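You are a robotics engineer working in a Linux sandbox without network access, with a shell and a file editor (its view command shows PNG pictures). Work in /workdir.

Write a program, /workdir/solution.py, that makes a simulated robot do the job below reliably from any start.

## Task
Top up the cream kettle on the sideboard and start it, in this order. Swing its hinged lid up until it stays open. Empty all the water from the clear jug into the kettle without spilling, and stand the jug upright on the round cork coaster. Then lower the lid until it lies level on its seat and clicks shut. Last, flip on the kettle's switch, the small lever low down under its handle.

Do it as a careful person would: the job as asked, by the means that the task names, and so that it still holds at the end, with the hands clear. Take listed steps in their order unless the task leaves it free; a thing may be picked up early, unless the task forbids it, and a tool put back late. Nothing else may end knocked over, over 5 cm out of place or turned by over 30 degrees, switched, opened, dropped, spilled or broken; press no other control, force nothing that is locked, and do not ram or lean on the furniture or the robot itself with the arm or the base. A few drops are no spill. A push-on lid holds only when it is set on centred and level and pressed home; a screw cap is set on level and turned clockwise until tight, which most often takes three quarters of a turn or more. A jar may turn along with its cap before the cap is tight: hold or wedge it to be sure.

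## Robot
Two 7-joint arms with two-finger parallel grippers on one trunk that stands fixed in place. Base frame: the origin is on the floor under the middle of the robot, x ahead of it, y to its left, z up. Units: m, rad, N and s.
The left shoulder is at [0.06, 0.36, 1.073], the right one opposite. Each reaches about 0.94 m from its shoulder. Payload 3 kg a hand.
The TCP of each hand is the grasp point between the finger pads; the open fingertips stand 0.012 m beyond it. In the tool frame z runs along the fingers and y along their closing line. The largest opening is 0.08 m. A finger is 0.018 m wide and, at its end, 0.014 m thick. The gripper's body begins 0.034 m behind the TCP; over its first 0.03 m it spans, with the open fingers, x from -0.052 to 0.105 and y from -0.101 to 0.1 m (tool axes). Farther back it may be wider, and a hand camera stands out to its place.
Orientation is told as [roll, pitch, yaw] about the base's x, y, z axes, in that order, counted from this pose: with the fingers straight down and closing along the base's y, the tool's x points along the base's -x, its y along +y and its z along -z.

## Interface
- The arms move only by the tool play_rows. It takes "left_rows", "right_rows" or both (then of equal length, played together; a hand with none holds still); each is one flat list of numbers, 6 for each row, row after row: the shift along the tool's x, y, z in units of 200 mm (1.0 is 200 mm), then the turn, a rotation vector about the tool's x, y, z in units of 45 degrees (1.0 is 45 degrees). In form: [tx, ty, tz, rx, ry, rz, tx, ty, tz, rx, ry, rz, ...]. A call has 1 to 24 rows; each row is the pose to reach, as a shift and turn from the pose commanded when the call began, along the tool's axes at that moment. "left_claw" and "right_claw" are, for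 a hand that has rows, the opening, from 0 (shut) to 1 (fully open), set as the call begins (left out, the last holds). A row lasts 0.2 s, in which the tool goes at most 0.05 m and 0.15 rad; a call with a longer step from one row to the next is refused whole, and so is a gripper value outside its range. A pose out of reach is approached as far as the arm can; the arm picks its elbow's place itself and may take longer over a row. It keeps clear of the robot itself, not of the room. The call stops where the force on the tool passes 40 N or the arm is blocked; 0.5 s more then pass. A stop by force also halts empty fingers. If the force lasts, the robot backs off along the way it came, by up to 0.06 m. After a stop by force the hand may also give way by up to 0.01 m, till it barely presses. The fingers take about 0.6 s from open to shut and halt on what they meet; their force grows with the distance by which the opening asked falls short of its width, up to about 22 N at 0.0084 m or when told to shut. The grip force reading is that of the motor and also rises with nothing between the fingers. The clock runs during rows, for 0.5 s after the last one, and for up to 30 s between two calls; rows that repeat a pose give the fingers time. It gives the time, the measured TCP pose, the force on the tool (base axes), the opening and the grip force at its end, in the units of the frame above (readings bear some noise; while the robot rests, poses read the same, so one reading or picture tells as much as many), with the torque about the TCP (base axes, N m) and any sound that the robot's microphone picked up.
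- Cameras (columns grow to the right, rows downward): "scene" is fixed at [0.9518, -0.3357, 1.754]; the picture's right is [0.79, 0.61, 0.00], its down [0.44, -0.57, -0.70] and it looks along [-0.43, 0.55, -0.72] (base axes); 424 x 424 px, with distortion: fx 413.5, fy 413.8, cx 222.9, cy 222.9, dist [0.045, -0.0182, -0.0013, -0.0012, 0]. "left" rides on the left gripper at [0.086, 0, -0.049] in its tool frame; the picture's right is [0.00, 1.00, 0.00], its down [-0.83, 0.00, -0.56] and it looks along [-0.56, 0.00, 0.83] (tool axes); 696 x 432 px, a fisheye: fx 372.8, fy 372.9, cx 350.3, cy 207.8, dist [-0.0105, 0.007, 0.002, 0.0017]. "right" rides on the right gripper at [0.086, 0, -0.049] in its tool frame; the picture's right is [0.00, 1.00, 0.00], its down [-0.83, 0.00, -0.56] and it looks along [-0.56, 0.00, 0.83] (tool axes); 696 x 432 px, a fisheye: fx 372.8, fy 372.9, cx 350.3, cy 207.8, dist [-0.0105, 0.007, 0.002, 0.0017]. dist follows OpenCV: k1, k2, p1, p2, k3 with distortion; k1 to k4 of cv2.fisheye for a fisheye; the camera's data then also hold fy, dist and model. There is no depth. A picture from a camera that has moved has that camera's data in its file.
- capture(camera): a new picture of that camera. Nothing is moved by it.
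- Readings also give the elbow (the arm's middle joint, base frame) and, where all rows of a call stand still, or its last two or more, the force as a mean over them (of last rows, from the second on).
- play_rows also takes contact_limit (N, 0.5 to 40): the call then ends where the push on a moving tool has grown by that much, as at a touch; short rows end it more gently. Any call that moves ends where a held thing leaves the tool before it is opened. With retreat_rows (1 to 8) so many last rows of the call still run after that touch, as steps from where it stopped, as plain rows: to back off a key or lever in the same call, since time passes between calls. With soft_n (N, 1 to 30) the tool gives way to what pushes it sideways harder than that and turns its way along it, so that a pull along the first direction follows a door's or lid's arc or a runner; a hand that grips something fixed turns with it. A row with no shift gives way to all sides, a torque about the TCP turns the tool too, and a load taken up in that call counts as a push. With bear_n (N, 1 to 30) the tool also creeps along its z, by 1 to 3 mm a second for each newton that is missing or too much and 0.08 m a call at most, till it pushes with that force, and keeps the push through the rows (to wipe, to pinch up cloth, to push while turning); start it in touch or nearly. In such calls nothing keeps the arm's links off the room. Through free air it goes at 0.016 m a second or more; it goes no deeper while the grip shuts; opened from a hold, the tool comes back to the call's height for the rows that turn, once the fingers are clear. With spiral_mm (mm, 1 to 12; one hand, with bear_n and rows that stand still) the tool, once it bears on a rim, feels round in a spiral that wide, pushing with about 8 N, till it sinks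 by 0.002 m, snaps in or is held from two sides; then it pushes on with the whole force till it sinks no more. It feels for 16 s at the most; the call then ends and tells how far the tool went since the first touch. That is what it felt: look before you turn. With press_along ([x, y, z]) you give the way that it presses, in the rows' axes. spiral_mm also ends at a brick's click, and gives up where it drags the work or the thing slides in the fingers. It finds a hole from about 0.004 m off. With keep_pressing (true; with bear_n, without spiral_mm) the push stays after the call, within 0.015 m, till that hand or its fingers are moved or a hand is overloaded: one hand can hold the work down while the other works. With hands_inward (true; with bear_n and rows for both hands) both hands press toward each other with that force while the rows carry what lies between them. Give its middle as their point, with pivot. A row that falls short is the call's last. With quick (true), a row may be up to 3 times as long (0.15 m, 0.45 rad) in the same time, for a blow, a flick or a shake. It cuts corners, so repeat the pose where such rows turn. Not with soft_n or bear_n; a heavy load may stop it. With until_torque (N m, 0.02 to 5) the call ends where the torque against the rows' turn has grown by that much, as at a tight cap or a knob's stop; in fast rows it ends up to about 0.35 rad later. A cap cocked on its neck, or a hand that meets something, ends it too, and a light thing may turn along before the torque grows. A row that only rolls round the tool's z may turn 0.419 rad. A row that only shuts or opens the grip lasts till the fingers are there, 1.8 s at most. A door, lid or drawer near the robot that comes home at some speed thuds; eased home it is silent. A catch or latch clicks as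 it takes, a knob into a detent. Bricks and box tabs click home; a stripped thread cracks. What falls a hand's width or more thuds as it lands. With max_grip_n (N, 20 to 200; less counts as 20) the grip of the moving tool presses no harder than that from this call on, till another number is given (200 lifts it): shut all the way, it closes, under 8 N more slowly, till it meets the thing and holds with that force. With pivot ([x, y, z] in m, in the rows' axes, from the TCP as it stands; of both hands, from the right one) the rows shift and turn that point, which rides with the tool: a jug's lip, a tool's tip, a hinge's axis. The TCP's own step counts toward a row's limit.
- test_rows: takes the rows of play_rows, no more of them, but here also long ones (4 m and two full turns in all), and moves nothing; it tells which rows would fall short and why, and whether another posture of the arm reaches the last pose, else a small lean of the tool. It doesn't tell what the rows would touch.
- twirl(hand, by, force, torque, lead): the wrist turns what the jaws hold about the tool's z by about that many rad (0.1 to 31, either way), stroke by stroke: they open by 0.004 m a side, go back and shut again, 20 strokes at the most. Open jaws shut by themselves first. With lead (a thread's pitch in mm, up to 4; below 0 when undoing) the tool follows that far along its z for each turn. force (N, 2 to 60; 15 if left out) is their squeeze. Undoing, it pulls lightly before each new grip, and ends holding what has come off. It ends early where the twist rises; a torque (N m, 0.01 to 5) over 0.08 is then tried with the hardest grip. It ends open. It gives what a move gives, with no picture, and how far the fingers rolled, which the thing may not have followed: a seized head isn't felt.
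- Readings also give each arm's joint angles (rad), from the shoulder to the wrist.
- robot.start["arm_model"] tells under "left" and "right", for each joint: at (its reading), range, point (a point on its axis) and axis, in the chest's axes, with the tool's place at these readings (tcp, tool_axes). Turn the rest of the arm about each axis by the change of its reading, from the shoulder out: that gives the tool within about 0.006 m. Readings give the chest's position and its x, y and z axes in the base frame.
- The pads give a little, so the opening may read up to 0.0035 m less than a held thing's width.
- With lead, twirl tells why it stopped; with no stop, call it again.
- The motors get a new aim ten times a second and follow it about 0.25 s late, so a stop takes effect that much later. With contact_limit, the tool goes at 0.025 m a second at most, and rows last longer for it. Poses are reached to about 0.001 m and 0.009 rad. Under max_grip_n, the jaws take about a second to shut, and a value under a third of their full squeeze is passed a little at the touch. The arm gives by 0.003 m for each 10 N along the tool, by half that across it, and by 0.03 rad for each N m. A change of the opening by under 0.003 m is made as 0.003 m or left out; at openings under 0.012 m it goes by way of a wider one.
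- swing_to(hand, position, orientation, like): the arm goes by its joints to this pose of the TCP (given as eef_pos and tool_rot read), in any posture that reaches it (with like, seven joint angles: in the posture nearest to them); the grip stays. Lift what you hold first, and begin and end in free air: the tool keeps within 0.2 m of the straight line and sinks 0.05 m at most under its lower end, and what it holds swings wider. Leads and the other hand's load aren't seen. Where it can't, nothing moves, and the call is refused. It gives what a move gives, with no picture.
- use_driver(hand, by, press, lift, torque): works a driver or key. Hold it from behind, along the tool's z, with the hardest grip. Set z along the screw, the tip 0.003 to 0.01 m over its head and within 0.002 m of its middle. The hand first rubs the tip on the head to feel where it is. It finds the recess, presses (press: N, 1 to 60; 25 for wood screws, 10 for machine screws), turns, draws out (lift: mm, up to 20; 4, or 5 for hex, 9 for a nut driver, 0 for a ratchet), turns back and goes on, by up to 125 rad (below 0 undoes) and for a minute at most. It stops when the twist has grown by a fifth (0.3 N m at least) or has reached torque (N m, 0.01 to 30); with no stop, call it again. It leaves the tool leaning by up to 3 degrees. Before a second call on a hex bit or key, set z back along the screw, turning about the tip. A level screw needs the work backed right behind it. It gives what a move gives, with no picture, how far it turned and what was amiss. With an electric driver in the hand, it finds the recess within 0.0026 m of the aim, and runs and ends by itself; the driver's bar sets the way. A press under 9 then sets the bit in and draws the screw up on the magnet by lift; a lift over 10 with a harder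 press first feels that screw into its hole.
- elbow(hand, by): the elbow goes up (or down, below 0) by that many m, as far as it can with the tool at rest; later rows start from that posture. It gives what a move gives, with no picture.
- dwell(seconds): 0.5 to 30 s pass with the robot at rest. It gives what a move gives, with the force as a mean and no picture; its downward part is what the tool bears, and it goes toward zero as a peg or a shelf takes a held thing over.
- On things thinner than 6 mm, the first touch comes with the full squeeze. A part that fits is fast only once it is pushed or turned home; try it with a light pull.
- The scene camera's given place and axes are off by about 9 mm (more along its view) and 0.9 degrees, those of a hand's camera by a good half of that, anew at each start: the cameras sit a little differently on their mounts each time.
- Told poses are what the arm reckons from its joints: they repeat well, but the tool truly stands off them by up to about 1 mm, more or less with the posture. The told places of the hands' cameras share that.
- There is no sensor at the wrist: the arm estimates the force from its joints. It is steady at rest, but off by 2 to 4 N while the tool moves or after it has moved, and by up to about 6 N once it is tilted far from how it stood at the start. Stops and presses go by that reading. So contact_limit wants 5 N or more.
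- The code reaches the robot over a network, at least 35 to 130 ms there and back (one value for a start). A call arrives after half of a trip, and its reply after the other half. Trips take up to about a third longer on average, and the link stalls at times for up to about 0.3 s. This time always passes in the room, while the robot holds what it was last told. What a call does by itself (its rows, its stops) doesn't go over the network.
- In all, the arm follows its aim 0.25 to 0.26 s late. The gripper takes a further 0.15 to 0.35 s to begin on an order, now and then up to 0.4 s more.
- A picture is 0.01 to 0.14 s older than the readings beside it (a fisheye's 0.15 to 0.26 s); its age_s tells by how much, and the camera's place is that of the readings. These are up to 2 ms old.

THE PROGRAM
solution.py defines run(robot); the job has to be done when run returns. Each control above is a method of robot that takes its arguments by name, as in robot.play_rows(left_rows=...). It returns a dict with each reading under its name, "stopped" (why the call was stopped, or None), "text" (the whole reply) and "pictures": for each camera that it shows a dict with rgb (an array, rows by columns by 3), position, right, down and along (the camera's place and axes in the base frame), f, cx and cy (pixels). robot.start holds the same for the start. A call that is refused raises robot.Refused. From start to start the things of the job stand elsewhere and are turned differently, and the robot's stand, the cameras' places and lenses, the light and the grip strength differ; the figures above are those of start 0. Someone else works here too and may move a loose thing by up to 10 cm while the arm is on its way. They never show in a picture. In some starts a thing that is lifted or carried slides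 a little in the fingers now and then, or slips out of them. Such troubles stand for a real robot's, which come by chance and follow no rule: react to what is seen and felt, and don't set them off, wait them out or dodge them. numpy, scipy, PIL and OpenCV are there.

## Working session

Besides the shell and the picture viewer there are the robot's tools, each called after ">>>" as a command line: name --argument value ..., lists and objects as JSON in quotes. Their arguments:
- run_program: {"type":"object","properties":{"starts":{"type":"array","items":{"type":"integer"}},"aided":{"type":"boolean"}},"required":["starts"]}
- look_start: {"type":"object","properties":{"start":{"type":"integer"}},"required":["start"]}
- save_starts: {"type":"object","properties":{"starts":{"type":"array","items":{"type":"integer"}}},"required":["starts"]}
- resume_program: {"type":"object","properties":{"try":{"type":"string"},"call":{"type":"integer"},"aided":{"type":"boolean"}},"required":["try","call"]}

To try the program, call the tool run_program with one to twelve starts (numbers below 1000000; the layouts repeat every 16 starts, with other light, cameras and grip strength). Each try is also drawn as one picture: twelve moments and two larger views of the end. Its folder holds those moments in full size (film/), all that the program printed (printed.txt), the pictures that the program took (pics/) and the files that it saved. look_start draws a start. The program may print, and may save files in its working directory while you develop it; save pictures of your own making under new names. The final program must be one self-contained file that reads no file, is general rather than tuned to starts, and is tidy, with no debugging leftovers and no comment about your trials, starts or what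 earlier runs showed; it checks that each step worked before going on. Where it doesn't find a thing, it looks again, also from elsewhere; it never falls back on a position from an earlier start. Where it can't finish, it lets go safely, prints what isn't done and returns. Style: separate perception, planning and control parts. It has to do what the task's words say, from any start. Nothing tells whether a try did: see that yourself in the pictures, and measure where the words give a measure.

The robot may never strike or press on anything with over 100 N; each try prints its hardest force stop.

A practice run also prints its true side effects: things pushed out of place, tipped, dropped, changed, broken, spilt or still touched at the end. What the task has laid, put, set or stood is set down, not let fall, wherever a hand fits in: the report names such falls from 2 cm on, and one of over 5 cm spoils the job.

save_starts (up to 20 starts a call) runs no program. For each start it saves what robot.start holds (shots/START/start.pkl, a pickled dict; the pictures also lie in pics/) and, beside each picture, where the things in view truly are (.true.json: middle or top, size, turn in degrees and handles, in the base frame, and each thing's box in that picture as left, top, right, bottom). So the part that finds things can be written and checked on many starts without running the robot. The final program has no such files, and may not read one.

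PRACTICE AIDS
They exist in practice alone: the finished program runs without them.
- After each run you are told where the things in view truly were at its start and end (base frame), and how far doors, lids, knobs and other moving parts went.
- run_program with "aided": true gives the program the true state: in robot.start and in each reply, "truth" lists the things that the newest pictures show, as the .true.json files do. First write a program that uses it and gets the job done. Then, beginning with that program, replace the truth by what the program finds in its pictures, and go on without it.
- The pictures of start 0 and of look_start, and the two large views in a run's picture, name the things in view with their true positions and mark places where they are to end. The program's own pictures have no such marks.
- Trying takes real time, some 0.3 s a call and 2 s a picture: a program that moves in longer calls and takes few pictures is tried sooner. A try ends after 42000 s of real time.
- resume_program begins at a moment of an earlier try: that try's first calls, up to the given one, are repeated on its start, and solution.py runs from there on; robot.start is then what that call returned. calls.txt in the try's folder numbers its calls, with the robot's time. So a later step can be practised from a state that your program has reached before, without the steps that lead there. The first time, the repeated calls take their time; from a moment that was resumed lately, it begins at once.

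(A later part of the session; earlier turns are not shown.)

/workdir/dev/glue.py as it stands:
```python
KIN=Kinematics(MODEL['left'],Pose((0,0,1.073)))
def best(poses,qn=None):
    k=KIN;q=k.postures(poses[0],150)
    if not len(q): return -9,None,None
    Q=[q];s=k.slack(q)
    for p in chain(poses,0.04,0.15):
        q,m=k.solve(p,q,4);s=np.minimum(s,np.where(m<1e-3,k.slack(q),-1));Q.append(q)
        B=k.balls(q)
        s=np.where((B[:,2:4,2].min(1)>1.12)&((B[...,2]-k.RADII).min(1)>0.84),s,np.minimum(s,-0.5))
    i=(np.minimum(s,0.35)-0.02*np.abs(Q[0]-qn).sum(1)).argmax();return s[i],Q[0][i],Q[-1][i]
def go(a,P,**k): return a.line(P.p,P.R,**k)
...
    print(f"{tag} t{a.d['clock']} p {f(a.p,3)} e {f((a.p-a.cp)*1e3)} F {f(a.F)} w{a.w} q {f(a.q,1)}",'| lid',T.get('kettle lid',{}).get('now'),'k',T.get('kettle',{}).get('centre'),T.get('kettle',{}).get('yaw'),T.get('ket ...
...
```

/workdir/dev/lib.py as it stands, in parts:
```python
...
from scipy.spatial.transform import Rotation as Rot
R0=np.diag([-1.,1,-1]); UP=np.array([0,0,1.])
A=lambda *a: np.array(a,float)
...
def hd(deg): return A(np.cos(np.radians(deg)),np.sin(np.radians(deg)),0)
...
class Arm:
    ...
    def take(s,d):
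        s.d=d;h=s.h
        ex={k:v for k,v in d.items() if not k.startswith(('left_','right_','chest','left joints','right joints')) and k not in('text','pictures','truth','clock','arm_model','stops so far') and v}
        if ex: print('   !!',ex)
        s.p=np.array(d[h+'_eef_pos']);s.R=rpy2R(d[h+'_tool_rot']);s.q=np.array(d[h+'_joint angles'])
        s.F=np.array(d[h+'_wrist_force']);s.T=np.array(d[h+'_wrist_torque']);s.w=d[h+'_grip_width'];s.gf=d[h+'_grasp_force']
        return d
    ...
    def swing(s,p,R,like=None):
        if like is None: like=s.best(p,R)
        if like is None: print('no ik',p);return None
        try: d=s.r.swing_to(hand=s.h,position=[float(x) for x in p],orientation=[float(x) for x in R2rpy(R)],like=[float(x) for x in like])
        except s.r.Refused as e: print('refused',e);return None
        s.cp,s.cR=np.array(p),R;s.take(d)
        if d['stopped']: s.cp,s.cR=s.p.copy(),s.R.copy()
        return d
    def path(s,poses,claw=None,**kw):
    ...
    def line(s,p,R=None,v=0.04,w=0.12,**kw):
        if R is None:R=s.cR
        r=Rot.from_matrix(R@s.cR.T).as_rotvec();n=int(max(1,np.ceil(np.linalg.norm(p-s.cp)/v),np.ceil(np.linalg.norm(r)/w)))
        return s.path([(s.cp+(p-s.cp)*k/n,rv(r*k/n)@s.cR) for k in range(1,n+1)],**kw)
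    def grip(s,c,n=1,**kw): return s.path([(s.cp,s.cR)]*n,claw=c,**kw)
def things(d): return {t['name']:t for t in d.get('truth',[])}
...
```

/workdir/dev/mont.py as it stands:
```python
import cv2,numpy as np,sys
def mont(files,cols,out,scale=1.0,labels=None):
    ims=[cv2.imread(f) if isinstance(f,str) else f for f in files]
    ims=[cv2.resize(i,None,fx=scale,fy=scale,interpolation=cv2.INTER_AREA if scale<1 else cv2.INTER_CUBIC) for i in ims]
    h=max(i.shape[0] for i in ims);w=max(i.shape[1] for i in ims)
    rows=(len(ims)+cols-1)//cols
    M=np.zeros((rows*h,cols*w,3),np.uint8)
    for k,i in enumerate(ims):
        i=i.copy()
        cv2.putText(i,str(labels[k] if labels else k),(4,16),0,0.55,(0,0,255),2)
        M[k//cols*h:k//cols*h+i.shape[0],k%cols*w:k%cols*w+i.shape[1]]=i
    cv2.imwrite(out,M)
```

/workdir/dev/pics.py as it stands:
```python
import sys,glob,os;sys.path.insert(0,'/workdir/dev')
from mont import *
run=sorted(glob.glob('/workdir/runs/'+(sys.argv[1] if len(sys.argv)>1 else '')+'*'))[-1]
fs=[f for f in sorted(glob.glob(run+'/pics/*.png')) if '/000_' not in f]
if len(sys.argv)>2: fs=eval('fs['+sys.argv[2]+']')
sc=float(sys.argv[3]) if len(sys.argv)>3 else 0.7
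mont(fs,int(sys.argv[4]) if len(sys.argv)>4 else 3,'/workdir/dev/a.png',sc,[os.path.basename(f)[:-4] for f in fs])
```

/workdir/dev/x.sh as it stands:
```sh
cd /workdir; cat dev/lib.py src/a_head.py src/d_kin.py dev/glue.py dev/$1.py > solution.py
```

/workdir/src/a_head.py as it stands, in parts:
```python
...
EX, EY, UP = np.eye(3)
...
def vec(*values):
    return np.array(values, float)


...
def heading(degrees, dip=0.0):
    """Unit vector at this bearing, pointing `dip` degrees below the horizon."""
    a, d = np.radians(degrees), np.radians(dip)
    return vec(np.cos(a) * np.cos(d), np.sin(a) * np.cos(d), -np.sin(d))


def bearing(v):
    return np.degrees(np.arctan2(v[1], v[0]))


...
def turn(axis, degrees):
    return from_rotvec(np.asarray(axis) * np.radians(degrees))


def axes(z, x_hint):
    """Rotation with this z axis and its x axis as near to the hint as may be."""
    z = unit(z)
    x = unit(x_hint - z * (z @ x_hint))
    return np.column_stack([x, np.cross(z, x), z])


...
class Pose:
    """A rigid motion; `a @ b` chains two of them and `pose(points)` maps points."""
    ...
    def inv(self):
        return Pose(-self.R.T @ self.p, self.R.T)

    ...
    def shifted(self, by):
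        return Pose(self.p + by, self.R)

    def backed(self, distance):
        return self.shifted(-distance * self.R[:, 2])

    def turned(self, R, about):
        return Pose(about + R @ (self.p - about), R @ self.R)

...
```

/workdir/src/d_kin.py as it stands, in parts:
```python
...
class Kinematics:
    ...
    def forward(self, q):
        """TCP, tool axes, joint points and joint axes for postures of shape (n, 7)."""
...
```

View /workdir/dev/a.png

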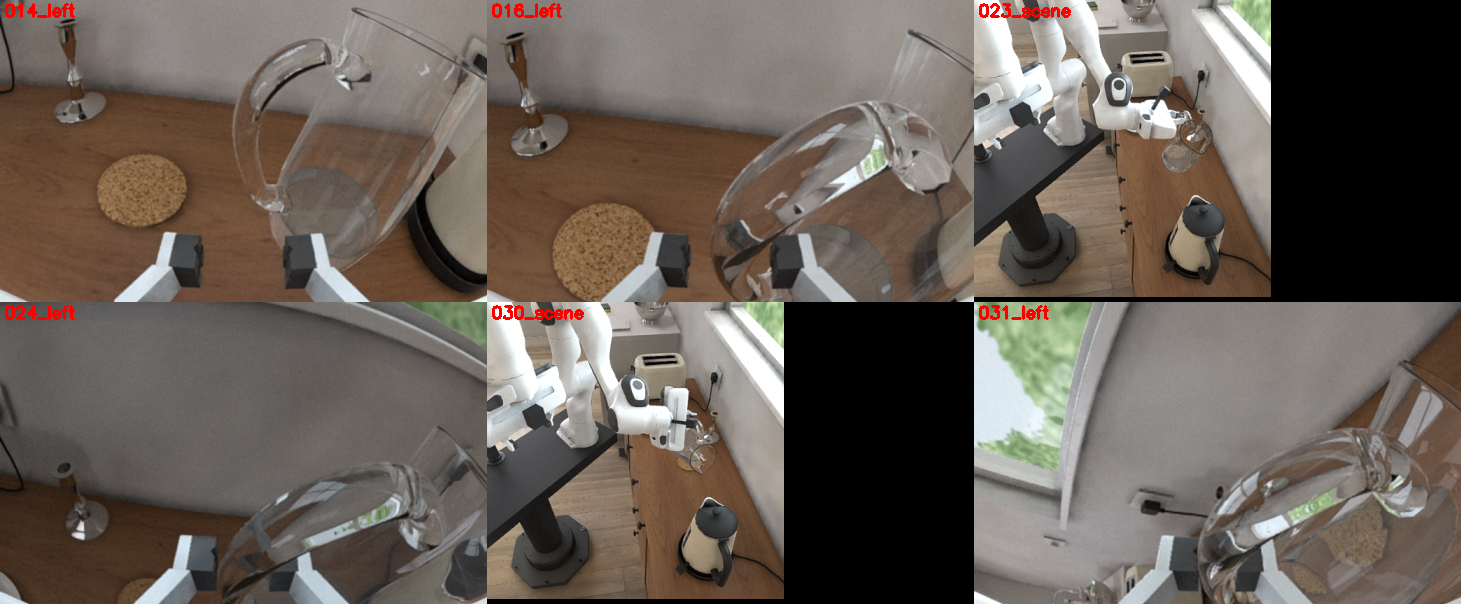

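```bash
cd /workdir; cat >> dev/glue.py <<'E'
def ks(a,tag):
    T=things(a.d);f=lambda v,n=0:','.join(f'{x:.{n}f}' for x in v)
    print(f"{tag} t{a.d['clock']} p {f(a.p,3)} e {f((a.p-a.cp)*1e3)} F {f(a.F)} w{a.w} q {f(a.q,1)}",'| lid',T.get('kettle lid',{}).get('now'),'k',T.get('kettle',{}).get('centre'),T.get('kettle',{}).get('yaw'),T.get('kettle',{}).get('tilt'),'sw',T.get('kettle switch',{}).get('now'))
def kpose(d):
    t=things(d)['kettle lid'];y=bearing(t['axis'])+90
    return Pose(np.array(t['pivot'])+heading(y)*0.061-UP*0.215,turn(UP,y))
E
cat > dev/e5.py <<'E'
def run(robot):
    a=Arm(robot);K=kpose(robot.start);H=vec(-0.061,0,0.215)
    def knob(ang,dip,sg=1):
        p=H+turn(EY,-ang)@(vec(0.014,0,0.238)-H)
        return K@Pose(p,axes(heading(180,dip),UP*sg))
    g=knob(0,35);pre=g.backed(0.05).shifted(UP*0.03)
    for sg in (1,-1): print(best([knob(0,35,sg).shifted(UP*0.12),knob(0,35,sg),knob(20,42,sg),knob(40,52,sg)],a.q))
    hi=pre.shifted(UP*0.1)
    m,q,_=best([hi,pre,g,knob(20,42),knob(40,52)],a.q);print(m,q)
    a.swing(hi.p,hi.R,q);go(a,pre,claw=0.55);ks(a,'pre');robot.capture(camera='left');go(a,g,v=0.01);ks(a,'at');robot.capture(camera='left')
    a.grip(0);ks(a,'grip')
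    for t in (1,2,3,4,6,10,20,30,40):
        go(a,knob(t,35+t*17/40),v=0.004);ks(a,t)
    robot.capture(camera='left');robot.capture(camera='right')
    a.grip(0.55);ks(a,'rel');a.take(robot.dwell(seconds=3));ks(a,'later')
E
dev/x.sh e5
```

```text
(no output)
```

>>> run_program --starts '[0]' --aided true

```text
start 0: the program ran to its end; ended at 24 s after 19 calls; force stops 0; side effects: none; picture: runs/008_start0/film.png
truly, at the start (base frame, m): kettle lid middle [0.862, 0.14, 1.035], turned to -0.0 degrees (shut 0.0, open 82.0); water jug middle [0.751, 0.406, 0.925], turned -123.0 degrees; kettle middle [0.881, 0.12, 0.934], turned -45.0 degrees; coaster middle [0.603, 0.469, 0.823], turned 126.0 degrees; kettle switch middle [0.83, 0.035, 0.858], turned to 0.0 degrees (shut 0.0, open 14.0)
truly, at the end (base frame, m): kettle lid middle [0.862, 0.141, 1.038], turned to 2.8 degrees (shut 0.0, open 82.0); water jug middle [0.751, 0.406, 0.925], turned -123.0 degrees; kettle middle [0.882, 0.12, 0.934], turned -45.0 degrees; coaster middle [0.603, 0.469, 0.823], turned 126.0 degrees; kettle switch middle [0.83, 0.035, 0.858], turned to 0.0 degrees (shut 0.0, open 14.0); kettle base plug middle [1.119, 0.221, 1.02], turned -45.0 degrees; kettle base middle [0.859, 0.142, 0.831], turned -45.0 degrees; kettle base cord middle [1.059, 0.211, 0.863]
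truly, parts that move: kettle lid turns from 0 (shut) to 82 (open) degrees: -0 at the start, -0 to 40.2 on the way, 2.8 at the end; kettle switch turns from 0 (shut) to 14 (open) degrees: 0 at the start, 0 to 0 on the way, 0 at the end
34663,  1.0202836 ,  1.34361264,  1.40895515, -0.76335117,
        0.52084323, -3.41536821]), array([-0.40224768,  1.05771745,  1.16398242,  1.11851384, -0.75987861,
        0.83012971, -3.42478256]))
(np.float64(0.5874176841682623), array([ 0.11212679,  0.49777366,  0.14104208,  1.40139049,  0.84106249,
        0.54754374, -1.1558653 ]), array([ 0.26677115,  0.71913776, -0.05271602,  1.13741768,  0.53351715,
        0.76780214, -0.83854611]))
0.2501512765412026 [-0.82171457  1.01886668  1.49815333  1.5129285  -0.83294681  0.59085432
 -3.36459973]
pre t6.8 p 0.821,0.181,1.116 e -0,0,-0 F -0,-2,-2 w0.0441 q -0.8,1.1,1.4,1.6,-0.9,0.4,-3.3 | lid -0.0 k [0.881, 0.12, 0.934] -45.0 0 sw 0.0
at t9.0 p 0.850,0.152,1.058 e -0,-0,-0 F -2,-3,-3 w0.0441 q -0.7,1.2,1.2,1.5,-0.9,0.3,-3.4 | lid -0.0 k [0.881, 0.12, 0.934] -45.0 0 sw 0.0
grip t10.3 p 0.849,0.152,1.058 e -1,-0,-0 F -4,-3,-3 w0.0231 q -0.7,1.2,1.2,1.5,-0.9,0.3,-3.4 | lid 0.0 k [0.881, 0.12, 0.934] -45.0 0 sw 0.0
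1 t11.0 p 0.850,0.152,1.058 e -0,0,-1 F -4,-2,-5 w0.0231 q -0.7,1.2,1.2,1.5,-0.9,0.4,-3.4 | lid 0.0 k [0.882, 0.12, 0.934] -45.0 0 sw 0.0
2 t11.8 p 0.850,0.151,1.058 e -0,0,-2 F -2,-2,-9 w0.0231 q -0.7,1.2,1.2,1.5,-0.9,0.4,-3.4 | lid 0.1 k [0.882, 0.12, 0.934] -45.0 0 sw 0.0
3 t12.6 p 0.851,0.150,1.064 e -0,-1,3 F 3,-5,-6 w0.0231 q -0.7,1.1,1.2,1.5,-0.9,0.4,-3.4 | lid 5.1 k [0.881, 0.12, 0.934] -45.0 0 sw 0.0
4 t13.3 p 0.852,0.150,1.066 e 0,-0,3 F -3,-2,-5 w0.0231 q -0.7,1.1,1.3,1.5,-0.9,0.4,-3.4 | lid 6.1 k [0.882, 0.12, 0.934] -45.0 0 sw 0.0
6 t14.1 p 0.852,0.150,1.066 e -0,0,-0 F -3,-1,-4 w0.0231 q -0.6,1.1,1.2,1.5,-0.9,0.4,-3.4 | lid 6.1 k [0.882, 0.12, 0.934] -45.0 0 sw 0.0
10 t15.1 p 0.853,0.149,1.071 e -0,0,0 F -3,-0,-4 w0.0231 q -0.6,1.1,1.3,1.4,-0.9,0.5,-3.4 | lid 10.3 k [0.882, 0.12, 0.934] -45.0 0 sw 0.0
20 t16.4 p 0.858,0.144,1.082 e -1,1,-0 F -1,0,-2 w0.0231 q -0.6,1.1,1.3,1.4,-0.9,0.6,-3.4 | lid 19.9 k [0.882, 0.12, 0.934] -45.0 0 sw 0.0
30 t17.9 p 0.865,0.137,1.093 e -1,1,0 F 0,-0,-0 w0.0231 q -0.5,1.1,1.2,1.3,-0.8,0.7,-3.4 | lid 30.3 k [0.882, 0.12, 0.934] -45.0 0 sw 0.0
40 t19.3 p 0.872,0.130,1.101 e -1,1,1 F -1,1,-1 w0.0231 q -0.4,1.1,1.2,1.1,-0.8,0.8,-3.4 | lid 40.2 k [0.882, 0.12, 0.934] -45.0 0 sw 0.0
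rel t20.6 p 0.873,0.129,1.101 e -0,-0,0 F -0,-1,-2 w0.0441 q -0.4,1.1,1.2,1.1,-0.8,0.8,-3.4 | lid 2.8 k [0.882, 0.12, 0.934] -45.0 0 sw 0.0
later t24.1 p 0.873,0.129,1.101 e -0,-0,0 F -0,-1,-2 w0.0441 q -0.4,1.1,1.2,1.1,-0.8,0.8,-3.4 | lid 2.8 k [0.882, 0.12, 0.934] -45.0 0 sw 0.0
```

```bash
cd /workdir; cat > dev/e6.py <<'E'
def run(robot):
    a=Arm(robot);K=kpose(robot.start)
    R=axes(heading(180,55),UP);c=vec(-0.009,0,0.012)
    def tip(x,z,y=0): return K@Pose(vec(x,y,z)-R@c,R)
    a.line(a.cp+UP*0.02);go(a,tip(0.1,0.26),claw=0)
    for x in (0.09,0.08,0.07,0.062,0.056,0.05,0.044,0.038):
        go(a,tip(x,0.235));d=go(a,tip(x,0.185),v=0.002,contact_limit=5)
        print('PROBE',x,(K.inv(a.p+a.R@c)*1e3).round(1),a.F,things(d)['kettle lid']['now'],things(d)['kettle']['centre'])
        go(a,tip(x,0.235))
E
dev/x.sh e6
```

```text
(no output)
```

>>> resume_program --try "008_start0" --call 19 --aided true

```text
start 0: the program ran to its end; ended at 65 s after 26 calls; force stops 0; side effects: none; picture: runs/009_start0/film.png
truly, at the start (base frame, m): kettle lid middle [0.862, 0.14, 1.035], turned to -0.0 degrees (shut 0.0, open 82.0); water jug middle [0.751, 0.406, 0.925], turned -123.0 degrees; kettle middle [0.881, 0.12, 0.934], turned -45.0 degrees; coaster middle [0.603, 0.469, 0.823], turned 126.0 degrees; kettle switch middle [0.83, 0.035, 0.858], turned to 0.0 degrees (shut 0.0, open 14.0)
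truly, at the end (base frame, m): kettle lid middle [0.862, 0.141, 1.035], turned to -0.0 degrees (shut 0.0, open 82.0); water jug middle [0.751, 0.406, 0.925], turned -123.0 degrees; kettle middle [0.882, 0.12, 0.934], turned -45.0 degrees; coaster middle [0.603, 0.469, 0.823], turned 126.0 degrees; kettle switch middle [0.83, 0.035, 0.858], turned to 0.0 degrees (shut 0.0, open 14.0); kettle base middle [0.859, 0.142, 0.831], turned -45.0 degrees; kettle base plug middle [1.119, 0.221, 1.02], turned -45.0 degrees; kettle base cord middle [1.059, 0.211, 0.863]
truly, parts that move: kettle lid turns from 0 (shut) to 82 (open) degrees: -0 at the start, -0 to 40.2 on the way, -0 at the end; kettle switch turns from 0 (shut) to 14 (open) degrees: 0 at the start, 0 to 0 on the way, 0 at the end
ded pose now lies on the row's line, as far along as the tool got", 'stopped in row 14 (left hand)': "the force on the tool changed by as much as was asked; the commanded pose now lies on the row's line, as far along as the tool got"}
PROBE 0.07 [7.010e+01 1.000e-01 2.125e+02] [-0.3 -1.7 -0.9] 2.8 [0.882, 0.12, 0.934]
   !! {'stopped': "stopped in row 16 (left hand): the force on the tool changed by as much as was asked; the commanded pose now lies on the row's line, as far along as the tool got", 'stopped in row 16 (left hand)': "the force on the tool changed by as much as was asked; the commanded pose now lies on the row's line, as far along as the tool got"}
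PROBE 0.062 [ 6.190e+01 -2.000e-01  2.098e+02] [-0.7 -1.1 -2.1] 2.8 [0.882, 0.12, 0.934]
   !! {'stopped': "stopped in row 15 (left hand): the force on the tool changed by as much as was asked; the commanded pose now lies on the row's line, as far along as the tool got", 'stopped in row 15 (left hand)': "the force on the tool changed by as much as was asked; the commanded pose now lies on the row's line, as far along as the tool got"}
PROBE 0.056 [ 5.660e+01 -1.000e-01  2.126e+02] [-0.7 -0.1  0.2] 2.4 [0.882, 0.12, 0.934]
   !! {'stopped': "stopped in row 12 (left hand): the force on the tool changed by as much as was asked; the commanded pose now lies on the row's line, as far along as the tool got", 'heard': 'click', 'stopped in row 12 (left hand)': "the force on the tool changed by as much as was asked; the commanded pose now lies on the row's line, as far along as the tool got"}
PROBE 0.05 [ 49.2   0.7 216.3] [ 0.3 -1.9 -2.8] -0.0 [0.882, 0.12, 0.934]
   !! {'stopped': "stopped in row 12 (left hand): the force on the tool changed by as much as was asked; the commanded pose now lies on the row's line, as far along as the tool got", 'stopped in row 12 (left hand)': "the force on the tool changed by as much as was asked; the commanded pose now lies on the row's line, as far along as the tool got"}
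PROBE 0.044 [ 44.5  -0.9 217. ] [-1.1 -0.2 -1.4] -0.0 [0.882, 0.12, 0.934]
   !! {'stopped': "stopped in row 5 (left hand): the force on the tool changed by as much as was asked; the commanded pose now lies on the row's line, as far along as the tool got", 'stopped in row 5 (left hand)': "the force on the tool changed by as much as was asked; the commanded pose now lies on the row's line, as far along as the tool got"}
PROBE 0.038 [3.790e+01 1.000e-01 2.325e+02] [-0.6  0.1 -0.7] -0.0 [0.882, 0.12, 0.934]
```

```bash
cd /workdir; grep PROBE runs/009_start0/printed.txt | head -3; sed -i "s/if ex: print('   !!',ex)/if ex: print('   !!',{k[:28]:str(v)[:90*(k[:4]!='stop')] for k,v in ex.items() if k!='stopped'})/; s/^R0=np.diag/np.set_printoptions(suppress=True,precision=3,linewidth=200)\nR0=np.diag/" dev/lib.py; python3 dev/pics.py 008 0:4 0.9 2
```

```text
PROBE 0.09 [ 90.1  -0.6 206.8] [-0.5 -1.6 -1.8] 2.8 [0.882, 0.12, 0.934]
PROBE 0.08 [ 80.3   0.3 212.4] [-1.2 -1.1 -1.2] 2.8 [0.882, 0.12, 0.934]
PROBE 0.07 [7.010e+01 1.000e-01 2.125e+02] [-0.3 -1.7 -0.9] 2.8 [0.882, 0.12, 0.934]
```

View /workdir/dev/a.png

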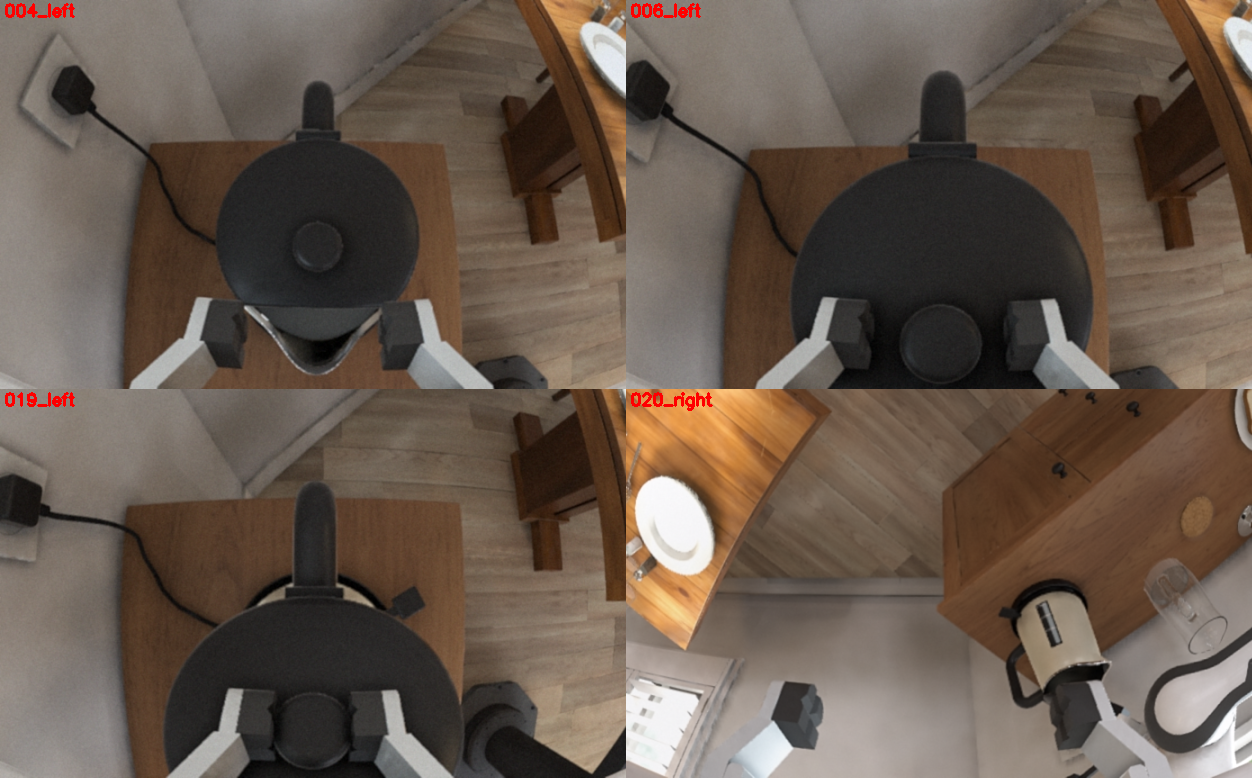

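```bash
cd /workdir; cat > dev/e5.py <<'E'
def run(robot):
    a=Arm(robot);K=kpose(robot.start);H=vec(-0.061,0,0.215)
    def knob(ang,dip,sg=-1):
        p=H+turn(EY,-ang)@(vec(0.017,0,0.238)-H)
        return K@Pose(p,axes(heading(180,dip),UP*sg))
    g=knob(0,45);pre=g.backed(0.05)
    hi=pre.shifted(UP*0.1)
    m,q,q1=best([hi,pre,g,knob(20,48),knob(40,52),knob(70,62)],a.q);print(m,q,q1)
    a.swing(hi.p,hi.R,q)
    for top,dip in ((52,50),(60,54),(68,60),(76,66)):
        go(a,pre,claw=0.5);go(a,knob(things(a.d)['kettle lid']['now'],45),v=0.01);a.grip(0);ks(a,'grip')
        a.path([(P.p,P.R) for P in [knob(t,45+(dip-45)*t/top) for t in np.linspace(3,top,24)]]);ks(a,top)
        a.grip(0.5);ks(a,'rel');a.take(robot.dwell(seconds=2));ks(a,'later')
        if things(a.d)['kettle lid']['now']>30: break
    robot.capture(camera='scene')
    go(a,Pose(a.cp,a.cR).backed(0.06));ks(a,'away')
E
dev/x.sh e5
```

```text
(no output)
```

>>> run_program --starts '[3]' --aided true

```text
start 3: the program ran to its end; ended at 59 s after 27 calls; force stops 0; side effects: none; picture: runs/010_start3/film.png
truly, at the start (base frame, m): kettle lid middle [0.827, 0.176, 1.035], turned to -0.0 degrees (shut 0.0, open 82.0); water jug middle [0.542, 0.298, 0.925], turned -142.0 degrees; kettle middle [0.846, 0.155, 0.934], turned -45.0 degrees; coaster middle [0.512, 0.513, 0.823], turned 107.0 degrees; kettle switch middle [0.795, 0.07, 0.858], turned to 0.0 degrees (shut 0.0, open 14.0)
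truly, at the end (base frame, m): kettle lid middle [0.862, 0.14, 1.092], turned to 82.0 degrees (shut 0.0, open 82.0); water jug middle [0.542, 0.298, 0.925], turned -142.0 degrees; kettle middle [0.846, 0.155, 0.934], turned -45.0 degrees; coaster middle [0.512, 0.513, 0.823], turned 107.0 degrees; kettle switch middle [0.794, 0.07, 0.858], turned to 0.0 degrees (shut 0.0, open 14.0); kettle base plug middle [1.084, 0.257, 1.02], turned -45.0 degrees; kettle base middle [0.824, 0.178, 0.831], turned -45.0 degrees; kettle base cord middle [1.023, 0.247, 0.863]
truly, parts that move: kettle lid turns from 0 (shut) to 82 (open) degrees: -0 at the start, -0 to 82 on the way, 82 at the end; kettle switch turns from 0 (shut) to 14 (open) degrees: 0 at the start, 0 to 0 on the way, 0 at the end
0.41694627680743857 [-0.01   0.269  0.17   1.638  0.657  0.682 -1.048] [ 0.228  0.761 -0.005  0.967  0.303  1.012 -0.67 ]
grip t6.2 p 0.812,0.190,1.058 e 0,0,0 F 0,3,0 w0.0228 q 0.0,0.5,0.2,1.7,0.8,0.5,-1.2 | lid 0.0 k [0.846, 0.156, 0.934] -45.0 0 sw 0.0
52 t11.6 p 0.846,0.155,1.109 e 0,0,-1 F -0,4,-3 w0.0228 q 0.2,0.6,0.1,1.4,0.5,0.7,-0.9 | lid 53.9 k [0.846, 0.155, 0.934] -45.0 0 sw 0.0
rel t12.7 p 0.846,0.155,1.111 e 0,0,0 F -0,1,0 w0.0398 q 0.2,0.6,0.1,1.4,0.5,0.7,-0.9 | lid 2.9 k [0.846, 0.155, 0.934] -45.0 0 sw 0.0
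later t15.3 p 0.846,0.156,1.110 e 0,0,-0 F -0,1,-0 w0.0398 q 0.2,0.6,0.1,1.4,0.5,0.7,-0.9 | lid 2.9 k [0.846, 0.155, 0.934] -45.0 0 sw 0.0
grip t19.6 p 0.813,0.189,1.062 e 0,0,-0 F 0,3,-0 w0.0228 q 0.0,0.5,0.2,1.7,0.8,0.5,-1.2 | lid 2.8 k [0.846, 0.156, 0.934] -45.0 0 sw 0.0
60 t25.0 p 0.853,0.148,1.113 e -0,0,-1 F 0,2,-4 w0.0228 q 0.2,0.6,0.0,1.3,0.4,0.8,-0.8 | lid 61.7 k [0.846, 0.155, 0.934] -45.0 0 sw 0.0
rel t26.6 p 0.854,0.148,1.113 e 0,0,-1 F -1,1,-1 w0.0398 q 0.2,0.6,0.0,1.2,0.4,0.8,-0.8 | lid 2.9 k [0.846, 0.155, 0.934] -45.0 0 sw 0.0
later t29.2 p 0.854,0.148,1.113 e 0,0,-1 F -1,1,-1 w0.0398 q 0.2,0.6,0.0,1.2,0.4,0.8,-0.8 | lid 2.9 k [0.846, 0.155, 0.934] -45.0 0 sw 0.0
grip t33.5 p 0.813,0.189,1.062 e 0,0,0 F 0,2,-0 w0.0228 q 0.0,0.5,0.2,1.7,0.8,0.5,-1.2 | lid 2.9 k [0.846, 0.155, 0.934] -45.0 0 sw 0.0
68 t38.8 p 0.862,0.140,1.115 e 0,0,-1 F -2,3,-5 w0.0228 q 0.2,0.7,-0.0,1.0,0.3,0.9,-0.7 | lid 70.7 k [0.846, 0.155, 0.934] -45.0 0 sw 0.0
rel t40.4 p 0.862,0.140,1.115 e 0,-0,-1 F -2,1,-1 w0.0398 q 0.2,0.7,-0.0,1.0,0.3,0.9,-0.7 | lid 2.9 k [0.846, 0.155, 0.934] -45.0 0 sw 0.0
later t43.0 p 0.862,0.140,1.115 e 0,0,-1 F -2,1,-1 w0.0398 q 0.2,0.7,-0.0,1.0,0.3,0.9,-0.7 | lid 2.9 k [0.846, 0.155, 0.934] -45.0 0 sw 0.0
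grip t48.4 p 0.813,0.189,1.063 e -0,0,1 F -0,-0,-0 w0.0228 q 0.0,0.5,0.2,1.7,0.8,0.5,-1.2 | lid 2.9 k [0.846, 0.155, 0.934] -45.0 0 sw 0.0
76 t53.8 p 0.869,0.132,1.115 e -0,0,-1 F -3,3,-3 w0.0229 q 0.2,0.9,-0.0,0.7,0.3,1.2,-0.6 | lid 78.4 k [0.846, 0.155, 0.934] -45.0 0 sw 0.0
rel t55.2 p 0.869,0.132,1.117 e -0,0,0 F -2,2,-1 w0.0399 q 0.2,0.9,-0.0,0.7,0.3,1.2,-0.6 | lid 78.7 k [0.846, 0.155, 0.934] -45.0 0 sw 0.0
later t57.7 p 0.869,0.132,1.116 e -0,0,0 F -2,1,-1 w0.0399 q 0.2,0.9,-0.0,0.7,0.3,1.2,-0.6 | lid 78.6 k [0.846, 0.155, 0.934] -45.0 0 sw 0.0
away t58.8 p 0.853,0.149,1.170 e 0,1,-1 F 0,-1,0 w0.0399 q 0.2,0.8,-0.0,0.7,0.3,1.3,-0.6 | lid 82.0 k [0.846, 0.155, 0.934] -45.0 0 sw 0.0
```

```bash
cd /workdir; cat >> dev/glue.py <<'E'
H=vec(-0.061,0,0.215)
def finger(K,x,z,dip,w=0.08,sg=1,lean=0,y=0):
    t=heading(180,dip);n=heading(180,dip-90)
    R=turn(n,lean)@axes(t,EY*sg)
    return K@Pose(vec(x,y,z)+n*w/2-R[:,2]*0.012,R)
E
cat > dev/e6.py <<'E'
def run(robot):
    a=Arm(robot);K=kpose(robot.start)
    for sg in (1,-1):
      for lean in (0,-15):
        print(sg,lean,best([finger(K,0.1,0.32,50,sg=sg,lean=lean),finger(K,0.05,0.235,70,sg=sg,lean=lean),finger(K,0.05,0.21,70,sg=sg,lean=lean),finger(K,0.03,0.25,30,sg=sg,lean=lean),finger(K,-0.045,0.31,25,sg=sg,lean=lean),finger(K,-0.035,0.3,45,0.03,sg=sg,lean=lean)],a.q))
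    a.line(a.cp+UP*0.04+hd(135)*0.08)
    P=[finger(K,0.1,0.32,50),finger(K,0.05,0.235,70),finger(K,0.05,0.21,70),finger(K,0.03,0.25,30),finger(K,-0.045,0.31,25)]
    m,q,_=best(P,a.q);a.swing(P[0].p,P[0].R,q);go(a,finger(K,0.056,0.235,70),claw=1);robot.capture(camera='left')
    for x in (0.060,0.057,0.054,0.052,0.05,0.048,0.046,0.044,0.042):
        go(a,finger(K,x,0.226,70));d=go(a,finger(K,x,0.226,70).backed(-0.036),v=0.0016,contact_limit=5)
        P=K.inv@Pose(a.p,a.R)
        print('PROBE',x,((P.p-finger(Pose(),0,0,70).p)*1e3).round(1),a.F,things(d)['kettle lid']['now'],things(d)['kettle']['centre'])
        go(a,finger(K,x,0.226,70))
E
dev/x.sh e6
```

```text
(no output)
```

>>> resume_program --try "008_start0" --call 19 --aided true

```text
start 0: the program ran to its end; ended at 71 s after 31 calls; force stops 0; side effects: none; picture: runs/011_start0/film.png
truly, at the start (base frame, m): kettle lid middle [0.862, 0.14, 1.035], turned to -0.0 degrees (shut 0.0, open 82.0); water jug middle [0.751, 0.406, 0.925], turned -123.0 degrees; kettle middle [0.881, 0.12, 0.934], turned -45.0 degrees; coaster middle [0.603, 0.469, 0.823], turned 126.0 degrees; kettle switch middle [0.83, 0.035, 0.858], turned to 0.0 degrees (shut 0.0, open 14.0)
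truly, at the end (base frame, m): kettle lid middle [0.862, 0.14, 1.038], turned to 2.8 degrees (shut 0.0, open 82.0); water jug middle [0.751, 0.406, 0.925], turned -123.0 degrees; kettle middle [0.882, 0.12, 0.934], turned -45.0 degrees; coaster middle [0.603, 0.469, 0.823], turned 126.0 degrees; kettle switch middle [0.83, 0.035, 0.858], turned to 0.0 degrees (shut 0.0, open 14.0); kettle base middle [0.859, 0.142, 0.831], turned -45.0 degrees; kettle base plug middle [1.119, 0.221, 1.02], turned -45.0 degrees; kettle base cord middle [1.059, 0.211, 0.863]
truly, parts that move: kettle lid turns from 0 (shut) to 82 (open) degrees: -0 at the start, -0 to 2.8 on the way, 2.8 at the end; kettle switch turns from 0 (shut) to 14 (open) degrees: 0 at the start, 0 to 0 on the way, 0 at the end
1 0 (np.float64(0.41870584926968324), array([-0.808,  0.895,  1.401,  1.499, -0.71 ,  0.802,  1.304]), array([-0.372,  1.093,  1.219,  1.043, -0.767,  0.777,  1.257]))
1 -15 (np.float64(-1.0), array([-0.746,  1.149,  1.582,  1.292, -0.717,  1.098,  1.174]), array([-0.   ,  1.288,  1.283,  0.267, -0.577,  1.251,  0.889]))
-1 0 (np.float64(0.42459409924676605), array([-0.796,  0.839,  1.347,  1.508, -0.621,  0.771, -1.879]), array([-0.358,  1.056,  1.157,  1.05 , -0.687,  0.754, -1.91 ]))
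-1 -15 (np.float64(-1.0), array([-0.746,  1.084,  1.513,  1.301, -0.617,  1.062, -2.007]), array([ 0.006,  1.278,  1.207,  0.264, -0.5  ,  1.248, -2.261]))
   !! {'stopped in row 12 (left hand': ''}
PROBE 0.06 [ 55.4   0.4 213. ] [-0.1 -0.2 -1.9] 2.8 [0.882, 0.12, 0.934]
   !! {'stopped in row 12 (left hand': ''}
PROBE 0.057 [ 52.2  -0.1 214.3] [ 0.8  1.2 -0.9] 2.8 [0.882, 0.12, 0.934]
   !! {'stopped in row 11 (left hand': ''}
PROBE 0.054 [ 50.5   0.1 214.8] [-0.7  0.1 -0.7] 2.8 [0.882, 0.12, 0.934]
   !! {'stopped in row 10 (left hand': ''}
PROBE 0.052 [ 48.3  -0.3 216. ] [-0.1  0.  -0.8] 2.8 [0.882, 0.12, 0.934]
   !! {'stopped in row 9 (left hand)': ''}
PROBE 0.05 [ 46.2   0.  216.6] [-0.7 -0.5 -0.9] 2.8 [0.882, 0.12, 0.934]
   !! {'stopped in row 9 (left hand)': ''}
PROBE 0.048 [ 45.    0.2 216.7] [ 0.7  0.1 -0.3] 2.8 [0.882, 0.12, 0.934]
   !! {'stopped in row 9 (left hand)': ''}
PROBE 0.046 [ 42.2  -0.1 216.5] [-0.1 -0.3 -0.1] 2.8 [0.882, 0.12, 0.934]
   !! {'stopped in row 5 (left hand)': ''}
PROBE 0.044 [ 43.1   0.4 222.4] [-1.2  0.7 -0.5] 2.6 [0.882, 0.12, 0.934]
   !! {'stopped in row 6 (left hand)': ''}
PROBE 0.042 [ 41.   -0.9 223.2] [-0.4  1.   0.5] 2.5 [0.882, 0.12, 0.934]
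```

```bash
cd /workdir; cat >> dev/glue.py <<'E'
def lidpt(ang,x,z): return H+turn(EY,-ang)@(vec(x,0,z)-H)
def prop(K,p,roll,yaw,sg=1):
    # closed fingers from the room side; the lower tip corner that faces the hinge is put at p
    R=turn(UP,-yaw)@turn(EY,roll)@axes(heading(-90,22),EX*sg)
    c=vec(-0.009*sg,0.014*np.sign(-R[2,1]),0.012)
    return K@Pose(p+EY*0.016-R@c,R)
def lift_path(K,dx,dz,sg=1,top=82):
    P=[]
    for t in np.r_[np.arange(3,30,1.5),np.arange(30,top+.1,4)]:
        roll=np.interp(t,[3,6,24,50,82],[0,4,35,30,0]);yaw=np.interp(t,[30,82],[0,45])
        x=np.interp(t,[3,20,30,50],[0.0405,0.0405,0.036,0.028]);z=np.interp(t,[3,24,50,82],[0.2082,0.2082,0.2105,0.2105])
        P.append(prop(K,lidpt(t,x,z)+vec(dx,0,dz),roll,yaw,sg))
    return P
def run_path(a,P,**k): return a.path([(p.p,p.R) for p in P],**k)
E
cat > dev/e6.py <<'E'
def run(robot):
    a=Arm(robot);K=kpose(robot.start)
    a.line(a.cp+UP*0.08+hd(135)*0.04,claw=0)
    def seq(sg):
        P=lift_path(K,0,0,sg);return [P[0].shifted(UP*0.15+K.R[:,1]*0.05)]+P
    for sg in (1,-1): print(sg,best(seq(sg),a.q))
    sg=max((1,-1),key=lambda s:best(seq(s),a.q)[0])
    P=seq(sg);a.swing(P[0].p,P[0].R,best(P,a.q)[1])
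    for i,(dx,dz) in enumerate([(0,0),(1,0),(2,0),(3,0),(-2,0),(0,1),(0,2),(0,3),(0,4),(0,-1.5),(2,2),(0,0)]):
        P=lift_path(K,dx*1e-3,dz*1e-3,sg,82 if i==11 else 50)
        go(a,P[0].shifted(K.R[:,0]*0.012+UP*0.015));go(a,P[0].shifted(K.R[:,0]*0.012),v=0.005);go(a,P[0],v=0.003)
        if i==0: robot.capture(camera='left');robot.capture(camera='scene')
        out=[]
        for part in (P[:1],P[1:6],P[6:12],P[12:18],P[18:]):
            run_path(a,part);T=things(a.d);out.append(f"{T['kettle lid']['now']}/{(K.inv(T['kettle lid']['pivot'])[0]+0.061)*1e3:.1f}/{(K.R.T@a.F)[0]:.0f}")
        print(dx,dz,' '.join(out))
        if i<11:
            if T['kettle lid']['now']>10: run_path(a,P[:5:-2])
            a.line(a.cp+K.R[:,0]*0.03)
    ks(a,'end');a.line(a.cp+K.R[:,0]*0.05);ks(a,'end')
E
dev/x.sh e6
```

```text
(no output)
```

>>> resume_program --try "008_start0" --call 19 --aided true

```text
start 0: the program ran to its end; ended at 199 s after 115 calls; force stops 0; side effects: none; picture: runs/012_start0/film.png
truly, at the start (base frame, m): kettle lid middle [0.862, 0.14, 1.035], turned to -0.0 degrees (shut 0.0, open 82.0); water jug middle [0.751, 0.406, 0.925], turned -123.0 degrees; kettle middle [0.881, 0.12, 0.934], turned -45.0 degrees; coaster middle [0.603, 0.469, 0.823], turned 126.0 degrees; kettle switch middle [0.83, 0.035, 0.858], turned to 0.0 degrees (shut 0.0, open 14.0)
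truly, at the end (base frame, m): kettle lid middle [0.859, 0.136, 1.038], turned to 2.8 degrees (shut 0.0, open 82.0); water jug middle [0.751, 0.406, 0.925], turned -123.0 degrees; kettle middle [0.88, 0.117, 0.934], turned -40.0 degrees; coaster middle [0.603, 0.469, 0.823], turned 126.0 degrees; kettle switch middle [0.836, 0.028, 0.858], turned to 0.0 degrees (shut 0.0, open 14.0); kettle base plug middle [1.119, 0.221, 1.02], turned -45.0 degrees; kettle base middle [0.859, 0.142, 0.831], turned -45.0 degrees; kettle base cord middle [1.059, 0.211, 0.863]
truly, parts that move: kettle lid turns from 0 (shut) to 82 (open) degrees: -0 at the start, -0 to 43.6 on the way, 2.8 at the end; kettle switch turns from 0 (shut) to 14 (open) degrees: 0 at the start, 0 to 0 on the way, 0 at the end
1 (np.float64(0.7488491986035459), array([-0.186,  0.679,  1.067,  1.409, -1.769,  1.59 ,  0.197]), array([-0.368,  0.886,  1.031,  1.331, -1.999,  0.639, -0.117]))
-1 (np.float64(0.36905197956000846), array([-0.218,  0.719,  1.137,  1.411, -1.821,  1.628, -2.952]), array([-0.398,  0.926,  1.101,  1.337, -2.04 ,  0.676, -3.279]))
0 0 2.6/-1.4/5 9.7/0.0/1 17.2/0.0/-1 26.9/0.0/3 43.5/-8.5/3
1 0 2.8/-0.7/2 7.4/-0.7/-1 2.8/-0.7/-1 2.8/-0.7/-1 2.8/-0.7/-1
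2 0 2.8/-0.7/0 2.8/-0.7/-1 2.8/-0.7/1 2.8/-0.7/-1 2.8/-0.7/-0
3 0 2.8/-0.7/-0 2.8/-0.7/0 2.8/-0.7/-0 2.8/-0.7/1 2.8/-0.7/-1
-2 0 2.5/-2.1/4 9.6/-0.7/3 18.5/-0.7/0 27.8/-0.7/2 43.6/-10.6/5
0 1 2.9/-0.7/2 8.6/-0.7/0 2.8/-0.7/-1 2.8/-0.7/-0 2.8/-0.7/-1
0 2 2.9/-0.7/3 9.9/-0.7/1 2.8/-0.7/-0 2.8/-0.7/1 2.8/-0.7/-1
0 3 2.7/-0.7/4 10.1/-0.7/0 3.0/-0.7/-1 2.8/-0.7/-2 2.8/-0.7/-1
0 4 2.8/-0.7/3 10.2/-0.7/1 2.8/-0.7/-0 2.8/-0.7/1 2.8/-0.7/1
0 -1.5 2.8/-0.7/2 8.7/-0.7/-0 16.5/-0.7/2 26.8/-0.7/-0 43.0/-8.5/2
2 2 2.8/-0.7/1 2.8/-0.7/-1 2.8/-0.7/1 2.8/-0.7/-1 2.8/-0.7/-1
0 0 2.8/-0.7/3 7.9/-0.7/0 2.8/-0.7/-1 2.8/-0.7/-1 2.8/-0.7/-1
end t198.1 p 0.874,0.107,1.142 e -0,-2,2 F 0,-1,-2 w0.0 q -0.3,0.8,0.9,1.3,-1.9,0.6,-0.1 | lid 2.8 k [0.88, 0.117, 0.934] -40.0 0 sw 0.0
end t199.1 p 0.839,0.143,1.140 e 0,-1,0 F -1,-2,-2 w0.0 q -0.4,0.7,0.9,1.5,-2.0,0.5,0.1 | lid 2.8 k [0.88, 0.117, 0.934] -40.0 0 sw 0.0
```

```bash
cd /workdir; cat >> dev/glue.py <<'E'
def knobside(K,ang,psi,dl,sg=1,back=0.003,up=0.005):
    R=axes(heading(180+psi,dl),UP*sg)
    g=Pose(vec(0.0135,0,0.238+up),R).backed(back)
    return K@g.turned(turn(EY,-ang),H)
E
cat > dev/t3.py <<'E'
exec(''.join(open('/workdir/'+f).read() for f in ('dev/lib.py','src/a_head.py','src/d_kin.py','dev/glue.py')))
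S=vec(0.06,0.36,1.073)
def wd(P):
    z=P.R[:,2];c=P.p-0.207*z-S;cz=c@z;return np.hypot(cz,np.sqrt(c@c-cz*cz)-0.088)
for q4 in (0.467,0.55,0.6,0.7,0.8):
    print(q4,np.linalg.norm(KIN.forward(np.array([[0,0,0,q4,0,0,0.]]))[2][0,4]-S))
for k in ((0.8595,0.142),(0.8595,0.213),(0.895,0.177)):
  K=Pose((*k,0.82),turn(UP,135));print(k)
  for dl in (0,-4,-8):
    print(dl,[ (psi,round(wd(knobside(K,78,psi,dl)),4)) for psi in (40,55,65,75,85)])
K=Pose((0.8595,0.142,0.82),turn(UP,135))
for sg in (1,-1):
  for psi in (60,70,80):
    print(sg,psi,best([knobside(K,t,psi,np.interp(t,[0,60],[25,-6]),sg) for t in range(0,79,6)],np.zeros(7)))
E
python3 dev/t3.py | sed 's/np.float64//g'
```

```text
0.467 0.7193413827532609
0.55 0.7187282461367367
0.6 0.7177664430005004
0.7 0.7145094829683702
0.8 0.7094821524345652
(0.8595, 0.142)
0 [(40, (0.7452)), (55, (0.7342)), (65, (0.7304)), (75, (0.7295)), (85, (0.7315))]
-4 [(40, (0.733)), (55, (0.7223)), (65, (0.7186)), (75, (0.7178)), (85, (0.7197))]
-8 [(40, (0.7216)), (55, (0.7114)), (65, (0.7079)), (75, (0.7071)), (85, (0.7089))]
(0.8595, 0.213)
0 [(40, (0.7194)), (55, (0.7058)), (65, (0.7007)), (75, (0.6988)), (85, (0.7))]
-4 [(40, (0.7078)), (55, (0.6948)), (65, (0.6899)), (75, (0.6881)), (85, (0.6893))]
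-8 [(40, (0.6972)), (55, (0.6847)), (65, (0.6801)), (75, (0.6784)), (85, (0.6795))]
(0.895, 0.177)
0 [(40, (0.764)), (55, (0.7516)), (65, (0.7471)), (75, (0.7456)), (85, (0.7472))]
-4 [(40, (0.7523)), (55, (0.7403)), (65, (0.736)), (75, (0.7346)), (85, (0.7361))]
-8 [(40, (0.7415)), (55, (0.73)), (65, (0.7259)), (75, (0.7246)), (85, (0.726))]
1 60 ((0.12784687721529076), array([ 1.047,  0.892, -1.055,  1.618, -0.456,  0.04 , -1.83 ]), array([ 0.653,  1.096, -0.611,  0.678, -0.483,  0.878, -3.137]))
1 70 ((0.153245845488014), array([ 0.947,  0.791, -0.867,  1.511, -0.834,  0.354, -1.503]), array([ 0.663,  1.1  , -0.573,  0.703, -0.767,  0.895, -2.96 ]))
1 80 ((0.11549038753900687), array([ 0.708,  0.712, -0.465,  1.386, -1.076,  0.725, -1.372]), array([ 0.612,  1.119, -0.398,  0.665, -1.142,  0.998, -2.806]))
-1 60 ((0.12739689802261678), array([ 1.043,  0.888, -1.051,  1.615, -0.476,  0.042,  1.328]), array([ 0.65 ,  1.095, -0.602,  0.677, -0.492,  0.879,  0.007]))
-1 70 ((0.16498316398623636), array([ 1.041,  0.877, -1.01 ,  1.538, -0.591,  0.289,  1.504]), array([ 0.708,  1.125, -0.702,  0.715, -0.635,  0.866,  0.153]))
-1 80 ((0.10925434966662084), array([ 0.611,  0.688, -0.323,  1.378, -1.173,  0.777,  1.795]), array([ 0.572,  1.109, -0.285,  0.659, -1.244,  1.027,  0.345]))
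```

```bash
cd /workdir; cat > dev/e5.py <<'E'
def run(robot):
    a=Arm(robot);K=kpose(robot.start)
    f=lambda t,dl=-7:knobside(K,t,70,dl,1)
    hi=f(0).backed(0.05).shifted(UP*0.12)
    m,q,q1=best([hi]+[f(t) for t in range(0,79,6)],a.q);print(m,q,q1)
    a.swing(hi.p,hi.R,q)
    for dl in (-7,-11):
        go(a,f(0,dl).shifted(UP*0.02),claw=0.55);go(a,f(0,dl).shifted(-UP*0.012),v=0.0014,contact_limit=5);print('touch',dl,K.inv(a.p))
    for top in (73,75,77,79):
        now=things(a.d)['kettle lid']['now']
        go(a,f(now).shifted(UP*0.03),claw=0.5);go(a,f(now),v=0.01)
        if top==73: robot.capture(camera='left')
        a.grip(0);ks(a,'grip')
        run_path(a,[f(t) for t in np.linspace(3,top,24)]);ks(a,top)
        a.grip(0.5);ks(a,'rel');a.take(robot.dwell(seconds=2));ks(a,'later')
        if things(a.d)['kettle lid']['now']>30: break
    robot.capture(camera='scene');robot.capture(camera='left')
    go(a,Pose(a.cp,a.cR).backed(0.08),v=0.01);ks(a,'away');robot.capture(camera='left')
E
dev/x.sh e5
```

```text
(no output)
```

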